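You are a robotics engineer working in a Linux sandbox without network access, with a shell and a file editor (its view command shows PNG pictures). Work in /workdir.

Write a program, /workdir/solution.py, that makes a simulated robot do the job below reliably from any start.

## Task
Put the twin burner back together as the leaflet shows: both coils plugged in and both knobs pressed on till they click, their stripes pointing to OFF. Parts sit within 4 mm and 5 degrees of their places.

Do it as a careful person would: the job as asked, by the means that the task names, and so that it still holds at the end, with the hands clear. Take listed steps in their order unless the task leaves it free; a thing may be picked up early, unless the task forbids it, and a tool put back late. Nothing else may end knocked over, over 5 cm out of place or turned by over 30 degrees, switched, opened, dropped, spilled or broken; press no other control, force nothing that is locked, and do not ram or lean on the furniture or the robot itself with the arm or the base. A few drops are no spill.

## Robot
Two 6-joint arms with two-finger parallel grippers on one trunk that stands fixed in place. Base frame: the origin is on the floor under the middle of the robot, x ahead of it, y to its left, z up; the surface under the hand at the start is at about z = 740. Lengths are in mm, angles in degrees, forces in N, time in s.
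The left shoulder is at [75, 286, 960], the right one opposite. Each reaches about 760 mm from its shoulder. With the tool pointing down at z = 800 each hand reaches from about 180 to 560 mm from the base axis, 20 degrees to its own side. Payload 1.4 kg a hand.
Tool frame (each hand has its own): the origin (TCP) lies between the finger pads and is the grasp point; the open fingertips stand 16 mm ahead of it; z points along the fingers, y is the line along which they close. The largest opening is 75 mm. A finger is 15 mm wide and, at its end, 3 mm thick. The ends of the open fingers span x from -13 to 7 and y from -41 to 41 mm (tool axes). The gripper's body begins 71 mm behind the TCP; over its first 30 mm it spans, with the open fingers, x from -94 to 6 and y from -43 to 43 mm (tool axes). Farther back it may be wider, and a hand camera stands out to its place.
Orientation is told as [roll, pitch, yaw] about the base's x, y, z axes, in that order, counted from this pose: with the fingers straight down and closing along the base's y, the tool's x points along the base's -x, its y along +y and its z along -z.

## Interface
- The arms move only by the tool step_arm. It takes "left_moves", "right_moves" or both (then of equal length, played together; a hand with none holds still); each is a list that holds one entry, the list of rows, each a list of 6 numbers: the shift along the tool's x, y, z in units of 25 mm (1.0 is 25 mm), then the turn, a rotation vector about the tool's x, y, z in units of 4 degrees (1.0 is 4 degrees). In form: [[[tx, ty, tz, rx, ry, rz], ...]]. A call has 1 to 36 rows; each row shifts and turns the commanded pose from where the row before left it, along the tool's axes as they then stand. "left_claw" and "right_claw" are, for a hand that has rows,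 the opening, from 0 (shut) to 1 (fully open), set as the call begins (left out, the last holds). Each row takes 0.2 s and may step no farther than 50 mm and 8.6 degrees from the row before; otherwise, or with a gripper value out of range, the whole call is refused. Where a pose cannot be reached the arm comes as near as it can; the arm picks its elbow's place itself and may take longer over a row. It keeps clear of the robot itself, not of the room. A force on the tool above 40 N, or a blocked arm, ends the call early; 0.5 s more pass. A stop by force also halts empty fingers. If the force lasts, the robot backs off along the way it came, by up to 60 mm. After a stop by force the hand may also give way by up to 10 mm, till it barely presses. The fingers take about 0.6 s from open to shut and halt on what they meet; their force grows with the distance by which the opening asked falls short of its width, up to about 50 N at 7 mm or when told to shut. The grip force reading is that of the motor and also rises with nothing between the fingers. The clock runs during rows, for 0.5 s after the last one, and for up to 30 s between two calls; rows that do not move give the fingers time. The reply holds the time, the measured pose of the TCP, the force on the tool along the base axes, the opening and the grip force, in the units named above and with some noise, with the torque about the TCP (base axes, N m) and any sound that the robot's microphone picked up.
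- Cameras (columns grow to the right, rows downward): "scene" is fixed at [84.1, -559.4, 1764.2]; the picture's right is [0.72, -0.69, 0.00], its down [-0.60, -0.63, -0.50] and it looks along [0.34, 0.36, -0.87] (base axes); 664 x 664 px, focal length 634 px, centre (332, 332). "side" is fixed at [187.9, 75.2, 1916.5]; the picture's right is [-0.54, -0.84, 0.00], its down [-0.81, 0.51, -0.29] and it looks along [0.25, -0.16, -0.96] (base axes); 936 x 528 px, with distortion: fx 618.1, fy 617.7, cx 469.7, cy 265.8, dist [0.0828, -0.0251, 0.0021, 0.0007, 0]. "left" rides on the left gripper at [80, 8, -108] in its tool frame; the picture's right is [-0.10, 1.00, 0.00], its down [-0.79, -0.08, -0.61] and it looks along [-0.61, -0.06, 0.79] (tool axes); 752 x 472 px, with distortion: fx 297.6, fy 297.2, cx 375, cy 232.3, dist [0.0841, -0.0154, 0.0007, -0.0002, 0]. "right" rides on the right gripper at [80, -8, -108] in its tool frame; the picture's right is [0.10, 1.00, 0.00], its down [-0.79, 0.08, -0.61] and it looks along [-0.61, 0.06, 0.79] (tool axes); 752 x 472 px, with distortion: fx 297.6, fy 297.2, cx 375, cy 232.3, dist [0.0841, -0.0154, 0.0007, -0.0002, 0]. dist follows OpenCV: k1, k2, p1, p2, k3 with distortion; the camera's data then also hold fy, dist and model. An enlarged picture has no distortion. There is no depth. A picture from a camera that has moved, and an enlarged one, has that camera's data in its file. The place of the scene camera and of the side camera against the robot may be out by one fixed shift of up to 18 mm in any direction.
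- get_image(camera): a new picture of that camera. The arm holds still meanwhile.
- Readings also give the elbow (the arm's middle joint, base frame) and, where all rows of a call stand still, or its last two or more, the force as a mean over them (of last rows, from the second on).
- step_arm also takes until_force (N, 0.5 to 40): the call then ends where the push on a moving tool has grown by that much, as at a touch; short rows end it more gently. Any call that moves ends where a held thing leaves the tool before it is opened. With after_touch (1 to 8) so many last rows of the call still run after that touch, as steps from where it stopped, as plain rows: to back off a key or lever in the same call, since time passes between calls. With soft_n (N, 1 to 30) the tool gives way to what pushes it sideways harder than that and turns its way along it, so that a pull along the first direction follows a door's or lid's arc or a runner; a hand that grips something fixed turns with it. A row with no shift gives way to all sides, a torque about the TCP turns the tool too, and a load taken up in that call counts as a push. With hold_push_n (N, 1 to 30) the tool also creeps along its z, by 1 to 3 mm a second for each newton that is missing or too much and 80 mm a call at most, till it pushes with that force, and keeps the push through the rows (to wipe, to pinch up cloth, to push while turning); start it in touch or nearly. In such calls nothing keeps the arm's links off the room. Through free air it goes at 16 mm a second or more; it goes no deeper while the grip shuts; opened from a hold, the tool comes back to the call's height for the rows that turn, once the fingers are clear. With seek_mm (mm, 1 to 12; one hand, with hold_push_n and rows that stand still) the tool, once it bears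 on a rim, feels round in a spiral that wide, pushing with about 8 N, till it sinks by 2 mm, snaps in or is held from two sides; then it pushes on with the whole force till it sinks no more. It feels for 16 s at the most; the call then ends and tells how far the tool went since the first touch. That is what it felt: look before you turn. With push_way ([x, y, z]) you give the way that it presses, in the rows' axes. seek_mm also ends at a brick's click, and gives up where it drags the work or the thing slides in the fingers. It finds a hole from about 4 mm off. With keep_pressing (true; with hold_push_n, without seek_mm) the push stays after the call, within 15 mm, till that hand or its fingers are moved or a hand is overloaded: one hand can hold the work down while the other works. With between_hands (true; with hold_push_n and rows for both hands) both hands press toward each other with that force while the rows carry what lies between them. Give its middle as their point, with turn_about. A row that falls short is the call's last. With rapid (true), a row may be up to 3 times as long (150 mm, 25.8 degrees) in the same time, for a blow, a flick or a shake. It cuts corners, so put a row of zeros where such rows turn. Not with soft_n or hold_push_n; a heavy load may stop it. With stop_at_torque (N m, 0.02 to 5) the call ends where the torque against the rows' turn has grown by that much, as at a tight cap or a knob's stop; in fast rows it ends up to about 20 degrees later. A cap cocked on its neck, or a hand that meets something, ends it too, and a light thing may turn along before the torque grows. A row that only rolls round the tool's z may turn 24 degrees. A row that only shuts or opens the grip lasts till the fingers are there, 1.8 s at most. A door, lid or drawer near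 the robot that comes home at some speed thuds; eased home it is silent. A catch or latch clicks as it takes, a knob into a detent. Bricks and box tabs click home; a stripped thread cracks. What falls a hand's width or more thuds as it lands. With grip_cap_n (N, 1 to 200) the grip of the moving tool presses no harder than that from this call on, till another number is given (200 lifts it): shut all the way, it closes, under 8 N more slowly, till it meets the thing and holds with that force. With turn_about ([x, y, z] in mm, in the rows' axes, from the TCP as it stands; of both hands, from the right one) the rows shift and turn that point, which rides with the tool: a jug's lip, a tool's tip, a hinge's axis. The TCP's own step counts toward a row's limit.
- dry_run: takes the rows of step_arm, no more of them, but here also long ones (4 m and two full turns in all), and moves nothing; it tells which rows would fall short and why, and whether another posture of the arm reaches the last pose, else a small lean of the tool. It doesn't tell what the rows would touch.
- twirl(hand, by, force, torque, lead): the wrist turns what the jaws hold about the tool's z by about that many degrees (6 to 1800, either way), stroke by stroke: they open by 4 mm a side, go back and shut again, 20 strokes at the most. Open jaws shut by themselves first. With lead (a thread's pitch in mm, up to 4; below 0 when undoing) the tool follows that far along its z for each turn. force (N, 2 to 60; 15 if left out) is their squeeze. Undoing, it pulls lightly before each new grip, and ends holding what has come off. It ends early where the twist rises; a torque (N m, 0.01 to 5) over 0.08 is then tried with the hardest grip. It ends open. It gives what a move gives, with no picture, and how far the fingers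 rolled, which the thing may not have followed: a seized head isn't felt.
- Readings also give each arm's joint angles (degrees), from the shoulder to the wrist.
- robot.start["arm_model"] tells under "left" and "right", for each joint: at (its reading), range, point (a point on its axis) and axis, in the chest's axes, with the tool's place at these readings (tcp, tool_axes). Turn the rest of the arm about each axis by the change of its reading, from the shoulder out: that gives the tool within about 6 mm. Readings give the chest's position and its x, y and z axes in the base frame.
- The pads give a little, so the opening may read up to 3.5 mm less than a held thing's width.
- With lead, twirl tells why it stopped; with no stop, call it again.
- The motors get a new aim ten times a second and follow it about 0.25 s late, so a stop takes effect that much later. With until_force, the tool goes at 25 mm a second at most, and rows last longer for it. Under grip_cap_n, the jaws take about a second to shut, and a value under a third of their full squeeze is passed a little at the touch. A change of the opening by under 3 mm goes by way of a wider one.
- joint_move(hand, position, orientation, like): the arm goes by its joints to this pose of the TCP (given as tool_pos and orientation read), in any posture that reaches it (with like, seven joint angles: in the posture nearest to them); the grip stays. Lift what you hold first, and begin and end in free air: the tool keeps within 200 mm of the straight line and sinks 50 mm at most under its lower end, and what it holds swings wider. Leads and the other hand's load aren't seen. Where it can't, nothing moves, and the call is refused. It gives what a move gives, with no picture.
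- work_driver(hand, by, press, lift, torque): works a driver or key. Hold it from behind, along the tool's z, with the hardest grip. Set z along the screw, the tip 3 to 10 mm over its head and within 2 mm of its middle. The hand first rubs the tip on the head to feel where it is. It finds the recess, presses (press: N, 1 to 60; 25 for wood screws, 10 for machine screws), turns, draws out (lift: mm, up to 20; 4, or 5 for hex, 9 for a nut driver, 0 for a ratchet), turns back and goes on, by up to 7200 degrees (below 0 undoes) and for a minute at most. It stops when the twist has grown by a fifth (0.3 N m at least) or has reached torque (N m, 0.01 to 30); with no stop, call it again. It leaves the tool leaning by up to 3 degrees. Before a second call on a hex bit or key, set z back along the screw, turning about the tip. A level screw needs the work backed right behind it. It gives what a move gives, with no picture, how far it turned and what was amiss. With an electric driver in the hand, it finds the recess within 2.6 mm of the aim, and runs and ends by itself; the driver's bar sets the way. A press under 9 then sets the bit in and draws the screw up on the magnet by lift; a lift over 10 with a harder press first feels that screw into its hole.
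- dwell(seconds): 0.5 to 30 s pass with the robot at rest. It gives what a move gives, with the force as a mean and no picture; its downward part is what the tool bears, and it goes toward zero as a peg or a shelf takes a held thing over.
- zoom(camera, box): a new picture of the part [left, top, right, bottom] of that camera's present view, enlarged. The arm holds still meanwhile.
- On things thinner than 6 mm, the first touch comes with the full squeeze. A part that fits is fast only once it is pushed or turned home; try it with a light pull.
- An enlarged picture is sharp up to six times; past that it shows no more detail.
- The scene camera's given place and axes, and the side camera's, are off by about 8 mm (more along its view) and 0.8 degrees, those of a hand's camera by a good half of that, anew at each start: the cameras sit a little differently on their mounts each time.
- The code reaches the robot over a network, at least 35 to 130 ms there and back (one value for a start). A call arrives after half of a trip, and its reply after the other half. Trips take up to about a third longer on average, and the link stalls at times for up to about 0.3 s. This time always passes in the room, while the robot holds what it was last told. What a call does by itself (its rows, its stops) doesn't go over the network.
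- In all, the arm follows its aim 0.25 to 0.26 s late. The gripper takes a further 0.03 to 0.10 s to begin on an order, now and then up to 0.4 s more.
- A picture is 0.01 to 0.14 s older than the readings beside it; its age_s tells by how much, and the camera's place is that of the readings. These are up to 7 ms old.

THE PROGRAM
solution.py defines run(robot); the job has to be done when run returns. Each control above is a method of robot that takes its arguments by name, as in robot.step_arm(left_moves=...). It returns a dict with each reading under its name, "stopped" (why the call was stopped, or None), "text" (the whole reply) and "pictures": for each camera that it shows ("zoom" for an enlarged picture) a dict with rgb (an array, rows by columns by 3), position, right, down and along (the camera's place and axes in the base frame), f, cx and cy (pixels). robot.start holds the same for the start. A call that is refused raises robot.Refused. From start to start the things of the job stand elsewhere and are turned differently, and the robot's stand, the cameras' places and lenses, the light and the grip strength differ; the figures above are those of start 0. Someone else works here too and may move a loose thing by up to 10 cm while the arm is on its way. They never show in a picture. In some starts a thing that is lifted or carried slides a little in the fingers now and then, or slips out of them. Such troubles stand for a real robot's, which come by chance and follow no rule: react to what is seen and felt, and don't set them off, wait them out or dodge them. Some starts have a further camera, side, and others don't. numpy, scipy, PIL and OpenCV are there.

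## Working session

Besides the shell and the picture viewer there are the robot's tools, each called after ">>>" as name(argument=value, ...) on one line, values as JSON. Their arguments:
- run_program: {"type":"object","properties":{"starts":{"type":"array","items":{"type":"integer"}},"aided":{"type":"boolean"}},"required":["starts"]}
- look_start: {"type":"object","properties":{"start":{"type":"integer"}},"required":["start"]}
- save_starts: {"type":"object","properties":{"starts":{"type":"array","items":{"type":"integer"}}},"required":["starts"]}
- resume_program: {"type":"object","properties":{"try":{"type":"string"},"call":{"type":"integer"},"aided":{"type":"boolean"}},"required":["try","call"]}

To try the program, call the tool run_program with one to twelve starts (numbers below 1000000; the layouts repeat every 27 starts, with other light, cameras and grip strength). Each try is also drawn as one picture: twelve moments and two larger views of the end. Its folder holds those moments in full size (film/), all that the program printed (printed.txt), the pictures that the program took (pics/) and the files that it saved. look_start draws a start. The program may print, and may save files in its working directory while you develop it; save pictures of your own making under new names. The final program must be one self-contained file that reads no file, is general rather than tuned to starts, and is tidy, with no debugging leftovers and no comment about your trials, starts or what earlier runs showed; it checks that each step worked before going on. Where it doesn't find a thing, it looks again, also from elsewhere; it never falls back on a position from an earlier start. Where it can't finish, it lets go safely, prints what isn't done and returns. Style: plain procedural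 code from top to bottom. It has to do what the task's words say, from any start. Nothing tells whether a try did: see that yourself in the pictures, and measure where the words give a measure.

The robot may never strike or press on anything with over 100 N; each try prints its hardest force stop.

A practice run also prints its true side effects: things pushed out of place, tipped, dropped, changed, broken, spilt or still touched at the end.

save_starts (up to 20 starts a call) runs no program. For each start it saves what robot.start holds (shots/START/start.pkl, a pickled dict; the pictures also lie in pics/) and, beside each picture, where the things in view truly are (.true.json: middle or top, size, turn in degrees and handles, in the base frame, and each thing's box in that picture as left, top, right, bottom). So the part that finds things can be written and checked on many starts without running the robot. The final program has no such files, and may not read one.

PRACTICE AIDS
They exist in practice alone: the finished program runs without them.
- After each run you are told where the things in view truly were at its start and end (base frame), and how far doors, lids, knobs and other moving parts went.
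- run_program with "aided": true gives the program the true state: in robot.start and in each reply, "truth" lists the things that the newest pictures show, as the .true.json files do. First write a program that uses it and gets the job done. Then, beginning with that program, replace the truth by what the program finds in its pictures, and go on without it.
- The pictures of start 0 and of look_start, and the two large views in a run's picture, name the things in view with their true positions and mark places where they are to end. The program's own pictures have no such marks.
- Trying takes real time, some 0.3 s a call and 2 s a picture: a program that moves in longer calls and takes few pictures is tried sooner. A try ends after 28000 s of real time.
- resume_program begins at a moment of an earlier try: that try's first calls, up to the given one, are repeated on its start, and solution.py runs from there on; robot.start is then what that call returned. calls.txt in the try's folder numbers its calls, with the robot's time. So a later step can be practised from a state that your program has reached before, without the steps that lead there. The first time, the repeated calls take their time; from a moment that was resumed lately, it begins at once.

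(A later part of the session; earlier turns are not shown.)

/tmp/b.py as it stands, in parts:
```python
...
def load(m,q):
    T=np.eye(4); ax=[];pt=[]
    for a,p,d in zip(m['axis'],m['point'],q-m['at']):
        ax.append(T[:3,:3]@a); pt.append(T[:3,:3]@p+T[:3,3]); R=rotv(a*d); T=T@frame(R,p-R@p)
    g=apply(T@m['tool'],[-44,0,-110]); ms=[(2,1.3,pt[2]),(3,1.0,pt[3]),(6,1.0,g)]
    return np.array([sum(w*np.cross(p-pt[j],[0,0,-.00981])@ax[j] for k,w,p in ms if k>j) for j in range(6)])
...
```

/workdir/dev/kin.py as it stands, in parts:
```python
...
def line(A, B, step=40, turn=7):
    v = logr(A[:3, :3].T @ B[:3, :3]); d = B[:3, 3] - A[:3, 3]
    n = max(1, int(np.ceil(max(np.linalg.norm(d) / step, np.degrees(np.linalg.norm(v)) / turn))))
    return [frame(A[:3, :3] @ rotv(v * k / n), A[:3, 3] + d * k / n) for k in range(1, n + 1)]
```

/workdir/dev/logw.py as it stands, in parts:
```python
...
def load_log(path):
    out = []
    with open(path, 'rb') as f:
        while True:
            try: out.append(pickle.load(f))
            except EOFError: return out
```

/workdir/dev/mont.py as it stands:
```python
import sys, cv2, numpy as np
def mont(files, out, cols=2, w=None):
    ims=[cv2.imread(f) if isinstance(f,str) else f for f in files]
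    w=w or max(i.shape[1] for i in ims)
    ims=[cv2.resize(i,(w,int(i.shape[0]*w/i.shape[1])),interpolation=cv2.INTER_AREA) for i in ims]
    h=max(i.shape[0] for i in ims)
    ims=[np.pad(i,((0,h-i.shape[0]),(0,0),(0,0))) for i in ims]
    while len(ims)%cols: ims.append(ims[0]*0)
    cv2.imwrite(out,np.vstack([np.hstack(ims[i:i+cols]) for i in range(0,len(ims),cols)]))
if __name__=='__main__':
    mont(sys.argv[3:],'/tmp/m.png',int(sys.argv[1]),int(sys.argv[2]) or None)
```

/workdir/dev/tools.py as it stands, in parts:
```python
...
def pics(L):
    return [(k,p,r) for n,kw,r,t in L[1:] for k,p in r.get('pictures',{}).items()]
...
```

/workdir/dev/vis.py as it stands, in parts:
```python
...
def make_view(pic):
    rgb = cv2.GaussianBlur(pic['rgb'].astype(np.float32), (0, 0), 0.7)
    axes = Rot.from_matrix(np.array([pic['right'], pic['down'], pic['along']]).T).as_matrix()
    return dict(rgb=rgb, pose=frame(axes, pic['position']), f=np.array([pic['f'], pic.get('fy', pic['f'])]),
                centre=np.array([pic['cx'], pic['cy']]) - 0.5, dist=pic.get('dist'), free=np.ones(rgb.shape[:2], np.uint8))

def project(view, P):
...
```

```bash
cd /workdir; df -h . | tail -1; du -sh runs; cat > dev/p1_core.py <<'E'
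"""Puts the twin burner together: drip bowls, trim rings, coils, knobs.

Things are found and measured by fitting their edges in the hand cameras' pictures.
Poses are 4 x 4 matrices in the robot's base frame, in mm.
"""
import itertools

import cv2
import numpy as np

TABLE, BOARD, DECK = 740.0, 748.0, 788.0
HANDS = ('left', 'right')


# ---------------------------------------------------------------- geometry

def unit(v):
    v = np.asarray(v, float)
    return v / (np.linalg.norm(v, axis=-1, keepdims=True) + 1e-12)


def frame(R=np.eye(3), p=(0, 0, 0)):
    T = np.eye(4)
    T[:3, :3], T[:3, 3] = R, p
    return T


def inverse(T):
    return frame(T[:3, :3].T, -T[:3, :3].T @ T[:3, 3])


def apply(T, P):
    return np.asarray(P, float) @ T[:3, :3].T + T[:3, 3]


def turn(v):
    return cv2.Rodrigues(np.array(v, float))[0]


def turn_vector(R):
    v = np.array([R[2, 1] - R[1, 2], R[0, 2] - R[2, 0], R[1, 0] - R[0, 1]]) / 2
    sin, cos = np.linalg.norm(v), (np.trace(R) - 1) / 2
    return v * np.arctan2(sin, cos) / max(sin, 1e-12) if cos > -0.9 else cv2.Rodrigues(R)[0].ravel()


def squared_up(columns):
    u, _, vt = np.linalg.svd(np.array(columns, float).T)
    return u @ vt


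def spin(yaw):
    return turn([0, 0, np.radians(yaw)])


def pointing(yaw, lean=0.0, roll=0.0):
    """Tool axes: fingers down, then leaning away from the hand's camera, which looks along yaw."""
    return spin(yaw) @ turn([0, -np.radians(lean), 0]) @ turn([np.radians(roll), 0, 0]) @ np.diag([-1.0, 1.0, -1.0])


def yaw_of(T):
    return np.degrees(np.arctan2(T[1, 0], T[0, 0]))


def tilt_of(T):
    return np.degrees(np.arccos(np.clip(T[2, 2], -1, 1)))


def wrap(angle):
    return (angle + 180) % 360 - 180


def shifted(T, by):
    return frame(T[:3, :3], T[:3, 3] + by)


def nudged(T, x, pivot):
    R = turn(np.radians(x[3:6]))
    return frame(R, pivot - R @ pivot + x[:3]) @ T


def gap(A, B):
    """Shift (mm) and turn (degrees) that lead from pose A to pose B."""
    return np.r_[B[:3, 3] - A[:3, 3], np.degrees(turn_vector(B[:3, :3] @ A[:3, :3].T))]


def between(A, B, share):
    return nudged(A, gap(A, B) * share, A[:3, 3])


def least_squares(residuals, x, rounds=6):
    """Gauss-Newton steps in which residuals far over 2 count less."""
    for _ in range(rounds):
        r = residuals(x)
        J = np.stack([(residuals(x + 0.01 * d) - r) / 0.01 for d in np.eye(len(x))], 1)
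        w = 1 / np.sqrt(1 + (r / 2) ** 2)
        x = x - np.linalg.solve(J.T @ (J * w[:, None]), J.T @ (w * r))
    return x


# ---------------------------------------------------------------- the arms

JOINTS = [0, 1, 3, 4, 5, 6]
SLACK = np.radians([0.5, 1.55, 1.05, 1.15, 1.05, 0.85])    # how far friction lets each joint trail its aim
LEAST_STEP = np.radians(0.3)                               # a joint that breaks loose goes at least so far


def read_pose(reply, hand):
    roll, pitch, yaw = reply[hand + '_orientation']
    return frame(pointing(yaw, -pitch, roll), reply[hand + '_tool_pos'])


def camera_pose(picture):
    return frame(squared_up([picture['right'], picture['down'], picture['along']]), picture['position'])


def make_arm(robot, hand):
    model, picture = robot.start['arm_model'][hand], robot.start['pictures'][hand]
    chest = np.array(robot.start['chest position'], float)
    mount = inverse(read_pose(robot.start, hand)) @ camera_pose(picture)
    arm = dict(robot=robot, hand=hand, side=1 if hand == 'left' else -1,
               at=np.radians(model['at'])[JOINTS], range=np.radians(model['range'])[JOINTS],
               points=np.array(model['point'])[JOINTS] + chest, axes=unit(model['axis'])[JOINTS],
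               tool=frame(squared_up(model['tool_axes']), model['tcp'] + chest),
               offset=np.radians([0, 0, 0, 0, 0, 0.0]), sag=np.zeros(6),
               told_mount=mount, mount=mount, lens=make_lens(picture), lead=np.array([-SLACK, SLACK]), load=None)
    take_readings(arm, robot.start)
    arm['aim'] = arm['q']
    return arm


def chain(arm, q):
    """The tool's pose and the joints' axes and points at these angles."""
    R, p, axes, points = np.eye(3), np.zeros(3), [], []
    for axis, point, angle in zip(arm['axes'], arm['points'], q - arm['at']):
        axes.append(R @ axis)
        points.append(R @ point + p)
        R = R @ turn(axis * angle)
        p = points[-1] - R @ point
    return frame(R, p) @ arm['tool'], np.array(axes), np.array(points)


def true_chain(arm, q):
    """The same as the arm truly stands: each joint is off by a fixed angle and sags under its load."""
    T, axes, points = chain(arm, q)
    weights = [(2, 13.0, points[2]), (3, 10.0, points[3]), (6, 10.0, apply(T, [-44, 0, -110]))]
    torque = np.zeros(6)
    for borne_by, weight, place in weights:
        lever = (place - points[:borne_by]) / 1000
        torque[:borne_by] += weight * (lever[:, 0] * axes[:borne_by, 1] - lever[:, 1] * axes[:borne_by, 0])
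    return chain(arm, q + arm['offset'] + arm['sag'] * torque)


def tool_pose(arm, q=None):
    return true_chain(arm, arm['q'] if q is None else q)[0]


def jacobian(axes, points, at):
    return np.vstack([np.cross(axes, at - points).T, np.degrees(axes.T)])


def solve(arm, goal, q, kinematics=true_chain):
    """Joint readings near q that put the tool at the goal, and how far they miss it."""
    weight = np.array([1, 1, 1, 3, 3, 3.0])
    for _ in range(25):
        T, axes, points = kinematics(arm, q)
        error = gap(T, goal) * weight
        if np.abs(error).max() < 0.01:
            break
        J = jacobian(axes, points, T[:3, 3]) * weight[:, None]
        step = np.linalg.solve(J.T @ J + 9 * np.eye(6), J.T @ error)
        q = np.clip(q + step * min(1, 0.5 / np.abs(step).max()), *arm['range'].T)
    return q, np.abs(error).max()


def bearing(arm, p):
    d = np.asarray(p)[:2] - arm['points'][0, :2]
    return np.degrees(np.arctan2(d[1], d[0]))


def distance(arm, p):
    return np.linalg.norm(np.asarray(p)[:2] - arm['points'][0, :2])


def posture(arm, goal, margin=5.0):
    """Joint readings for a tool pose, or None if it lies out of easy reach."""
    home, q = arm['tool'], arm['at'].copy()
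    swing = wrap(bearing(arm, apply(goal, [-44, 0, -200])) - bearing(arm, apply(home, [-44, 0, -200])))
    twist = wrap(np.degrees(np.arctan2(-goal[0, 1], goal[1, 1]) - np.arctan2(-home[0, 1], home[1, 1])) - swing)
    q[[0, 5]] += np.radians([swing, twist]) * np.sign(arm['axes'][[0, 5], 2])
    q[5] = np.radians(wrap(np.degrees(q[5])))
    q, miss = solve(arm, goal, np.clip(q, *arm['range'].T))
    room = np.degrees(np.minimum(q - arm['range'][:, 0], arm['range'][:, 1] - q))
    return q if miss < 0.3 and room.min() > margin and room[2] > 2 * margin else None


def take_readings(arm, reply):
    hand = arm['hand']
    arm['q'] = solve(arm, read_pose(reply, hand), np.radians(reply[hand + '_joint angles'])[JOINTS], chain)[0]
    arm['width'] = reply[hand + '_width']
    arm['reply'] = reply


def rows_between(A, B):
    size = gap(A, B)
    count = int(max(np.linalg.norm(size[:3]) / 48, np.linalg.norm(size[3:]) / 8.3)) + 1
    poses = [between(A, B, k / count) for k in range(count + 1)]
    steps = [inverse(a) @ b for a, b in zip(poses, poses[1:])]
    return [np.r_[T[:3, 3] / 25, np.degrees(turn_vector(T[:3, :3])) / 4].tolist() for T in steps]


def send(arm, rows, opening=None, **options):
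    if opening is not None:
        options[arm['hand'] + '_claw'] = float(np.clip(opening / 75, 0, 1))
    reply = arm['robot'].step_arm(**{arm['hand'] + '_moves': [rows]}, **options)
    take_readings(arm, reply)
    return reply


def play(arm, path, still=2, opening=None, free=True, **options):
    """Runs through a list of joint readings, aiming ahead of each joint by what friction holds it back."""
    before = at = arm['q']
    rows, way = [], np.zeros(6, int)
    for q in path:
        moves = np.abs(q - at) > np.radians(0.08)
        way = np.where(moves, q > at, way)
        aim = np.where(moves, q + arm['lead'][way, range(6)], arm['aim'])
        aim = np.clip(aim, arm['range'][:, 0] + 0.005, arm['range'][:, 1] - 0.005)
        rows += rows_between(chain(arm, arm['aim'])[0], chain(arm, aim)[0])
        arm['aim'], at = aim, np.where(moves, q, at)
    rows += [[0.0] * 6] * still
    for k in range(0, len(rows), 36):
        reply = send(arm, rows[k:k + 36], opening if k == 0 else None, **options)
        if reply['stopped']:
            arm['aim'] = arm['q']
            return reply
    if free:
        learn_lead(arm, before, at, way)
    return reply


def learn_lead(arm, before, wanted, way):
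    trail = arm['aim'] - arm['q']
    for j in range(6):
        sign = 2 * way[j] - 1
        surprise = trail[j] - arm['lead'][way[j], j]
        slow = LEAST_STEP * 0.9 < abs(wanted[j] - before[j]) < np.radians(6)
        if slow and (abs(arm['q'][j] - before[j]) > np.radians(0.1) or sign * surprise > 0):
            arm['lead'][way[j], j] += 0.6 * surprise
            arm['lead'][1 - way[j], j] += 0.3 * surprise
        beyond = trail[j] - np.clip(trail[j], arm['lead'][0, j] - 2 * LEAST_STEP, arm['lead'][1, j] + 2 * LEAST_STEP)
        arm['lead'][:, j] += beyond


def eased(count):
    s = np.arange(1, count + 1) / count
    return (s + s * s * (3 - 2 * s) * 2) / 3


def glide(arm, goal, step=12.0, **options):
    """Moves the tool in a straight line."""
    start, q, path = tool_pose(arm), arm['q'], []
    size = gap(start, goal)
    for share in eased(int(max(np.linalg.norm(size[:3]) / step, np.linalg.norm(size[3:]) / 4)) + 1):
        q = solve(arm, between(start, goal, share), q)[0]
        path.append(q)
    return play(arm, path, **options)


def swing(arm, q_goal, floor=0.0, **options):
    """Moves by the joints, with the tool's height changing evenly and not under the floor."""
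    q_start, path = arm['q'], []
    z_start, z_goal = tool_pose(arm)[2, 3], tool_pose(arm, q_goal)[2, 3]
    poses = [tool_pose(arm, q_start + (q_goal - q_start) * s) for s in np.linspace(0, 1, 7)]
    steps = np.array([gap(a, b) for a, b in zip(poses, poses[1:])])
    count = int(max(np.linalg.norm(steps[:, :3], axis=1).sum() / 33, np.linalg.norm(steps[:, 3:], axis=1).sum() / 6)) + 2
    for share in eased(count)[:-1]:
        q = q_start + (q_goal - q_start) * share
        T = tool_pose(arm, q)
        T[2, 3] = max(z_start + (z_goal - z_start) * share, floor)
        path.append(solve(arm, T, q)[0])
    return play(arm, path + [q_goal], **options)


def settle(arm, goal, point=(0, 0, 0), weight=(1, 1, 1, 0.6, 0.6, 0.6), within=0.8, tries=4):
    """Brings a point of the tool to its goal by steps of the few joints that serve best."""
    offset, weight = frame(p=point), np.array(weight, float)
    for attempt in range(tries + 1):
        T, axes, points = true_chain(arm, arm['q'])
        error = gap(T @ offset, goal @ offset) * weight
        if np.linalg.norm(error) < within or attempt == tries:
            break
        J = jacobian(axes, points, apply(T, point)) * weight[:, None]
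        best, least = None, 0.9 * error @ error
        for used in map(np.array, itertools.product((0, 1), repeat=6)):
            step = np.linalg.solve((J * used).T @ (J * used) + 100 * np.eye(6), (J * used).T @ error)
            step = used * np.sign(step) * np.maximum(np.abs(step), LEAST_STEP)
            cost = np.sum((error - J @ step) ** 2) + np.sum((J * used * np.radians(0.1)) ** 2)
            if cost < least:
                best, least = step, cost
        if best is None:
            break
        play(arm, [arm['q'] + best])
    return np.linalg.norm(error)


def set_opening(arm, opening, rows=4, **options):
    return send(arm, [[0.0] * 6] * rows, opening, **options)
E
cat > /tmp/k.py <<'E'
from tools import *
CAM=pickle.load(open('/tmp/cam.pkl','rb'))
P=pics(load_log('/workdir/runs/006_start3/log.pkl'))
ims=[]
for k in (0,1,2,3):
    im=P[4*k][1]['rgb'][...,::-1].copy(); im=(255*(im/255.)**.5).astype(np.uint8)
    v=make_view(P[4*k][1]); v['pose']=CAM['left']; w=[75,50,25,0][k]
    for s in (1,-1):
        for S in ([[4,0,16],[4,3,16],[-9,0,16],[-9,3,16],[4,7,-6],[7,10,-22],[7,0,-22],[-42,0,-22]],[[7,10,-22],[7,0,-22],[-42,0,-22],[-85,0,-58],[7,0,-58],[7,30,-52],[7,30,-60]]):
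            S=np.array(S,float); S[:,1]=s*(S[:,1]+w/2)
            cv2.polylines(im,[cv2.convexHull(project(v,S).astype(np.int32))],True,(0,255,0))
    B=np.array([[x,y,z] for x in (7,-85) for y in (-52,52) for z in (-58,-75)],float)
    cv2.polylines(im,[cv2.convexHull(project(v,B).astype(np.int32))],True,(0,0,255))
    ims.append(im)
mont(ims,'/tmp/m.png',2,752)
E
dev/py /tmp/k.py
```

```text
/dev/vda        252G  2.9G   79G   4% /
940M	runs
```

View /tmp/m.png

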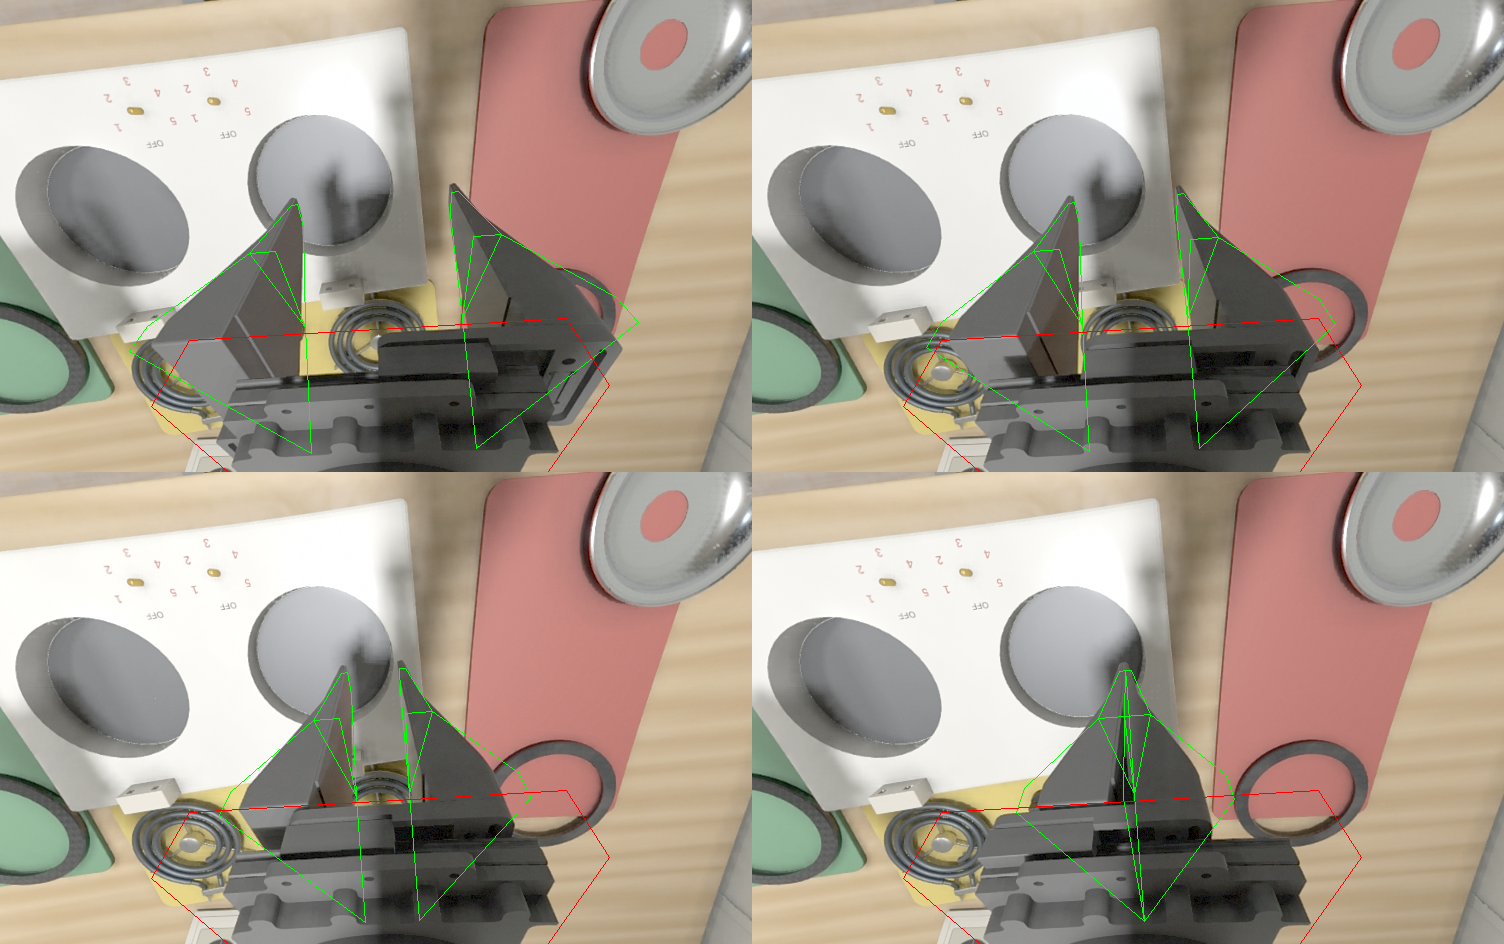

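```bash
cd /workdir/runs/; cat > /tmp/k.py <<'E'
from tools import *
ims=[]
for s,ks in ((9,(0,)),(13,(0,1)),(6,(1,))):
    L=load_log(f'/workdir/runs/006_start{s}/log.pkl'); P=pics(L)
    Z=[p for k,p,r in P if k=='zoom']
    print(len(Z))
    for k in ks: ims.append(Z[14+k]['rgb'][...,::-1])
for s in (6,13):
    L=load_log(f'/workdir/runs/006_start{s}/log.pkl'); P=pics(L)
    Z=[p for k,p,r in P if k=='zoom']; ims.append(Z[24 if s==6 else 16]['rgb'][...,::-1])
mont([(255*(i/255.)**.6).astype(np.uint8) for i in ims],'/tmp/m.png',2,752)
E
/workdir/dev/py /tmp/k.py
```

```text
27
27
27
```

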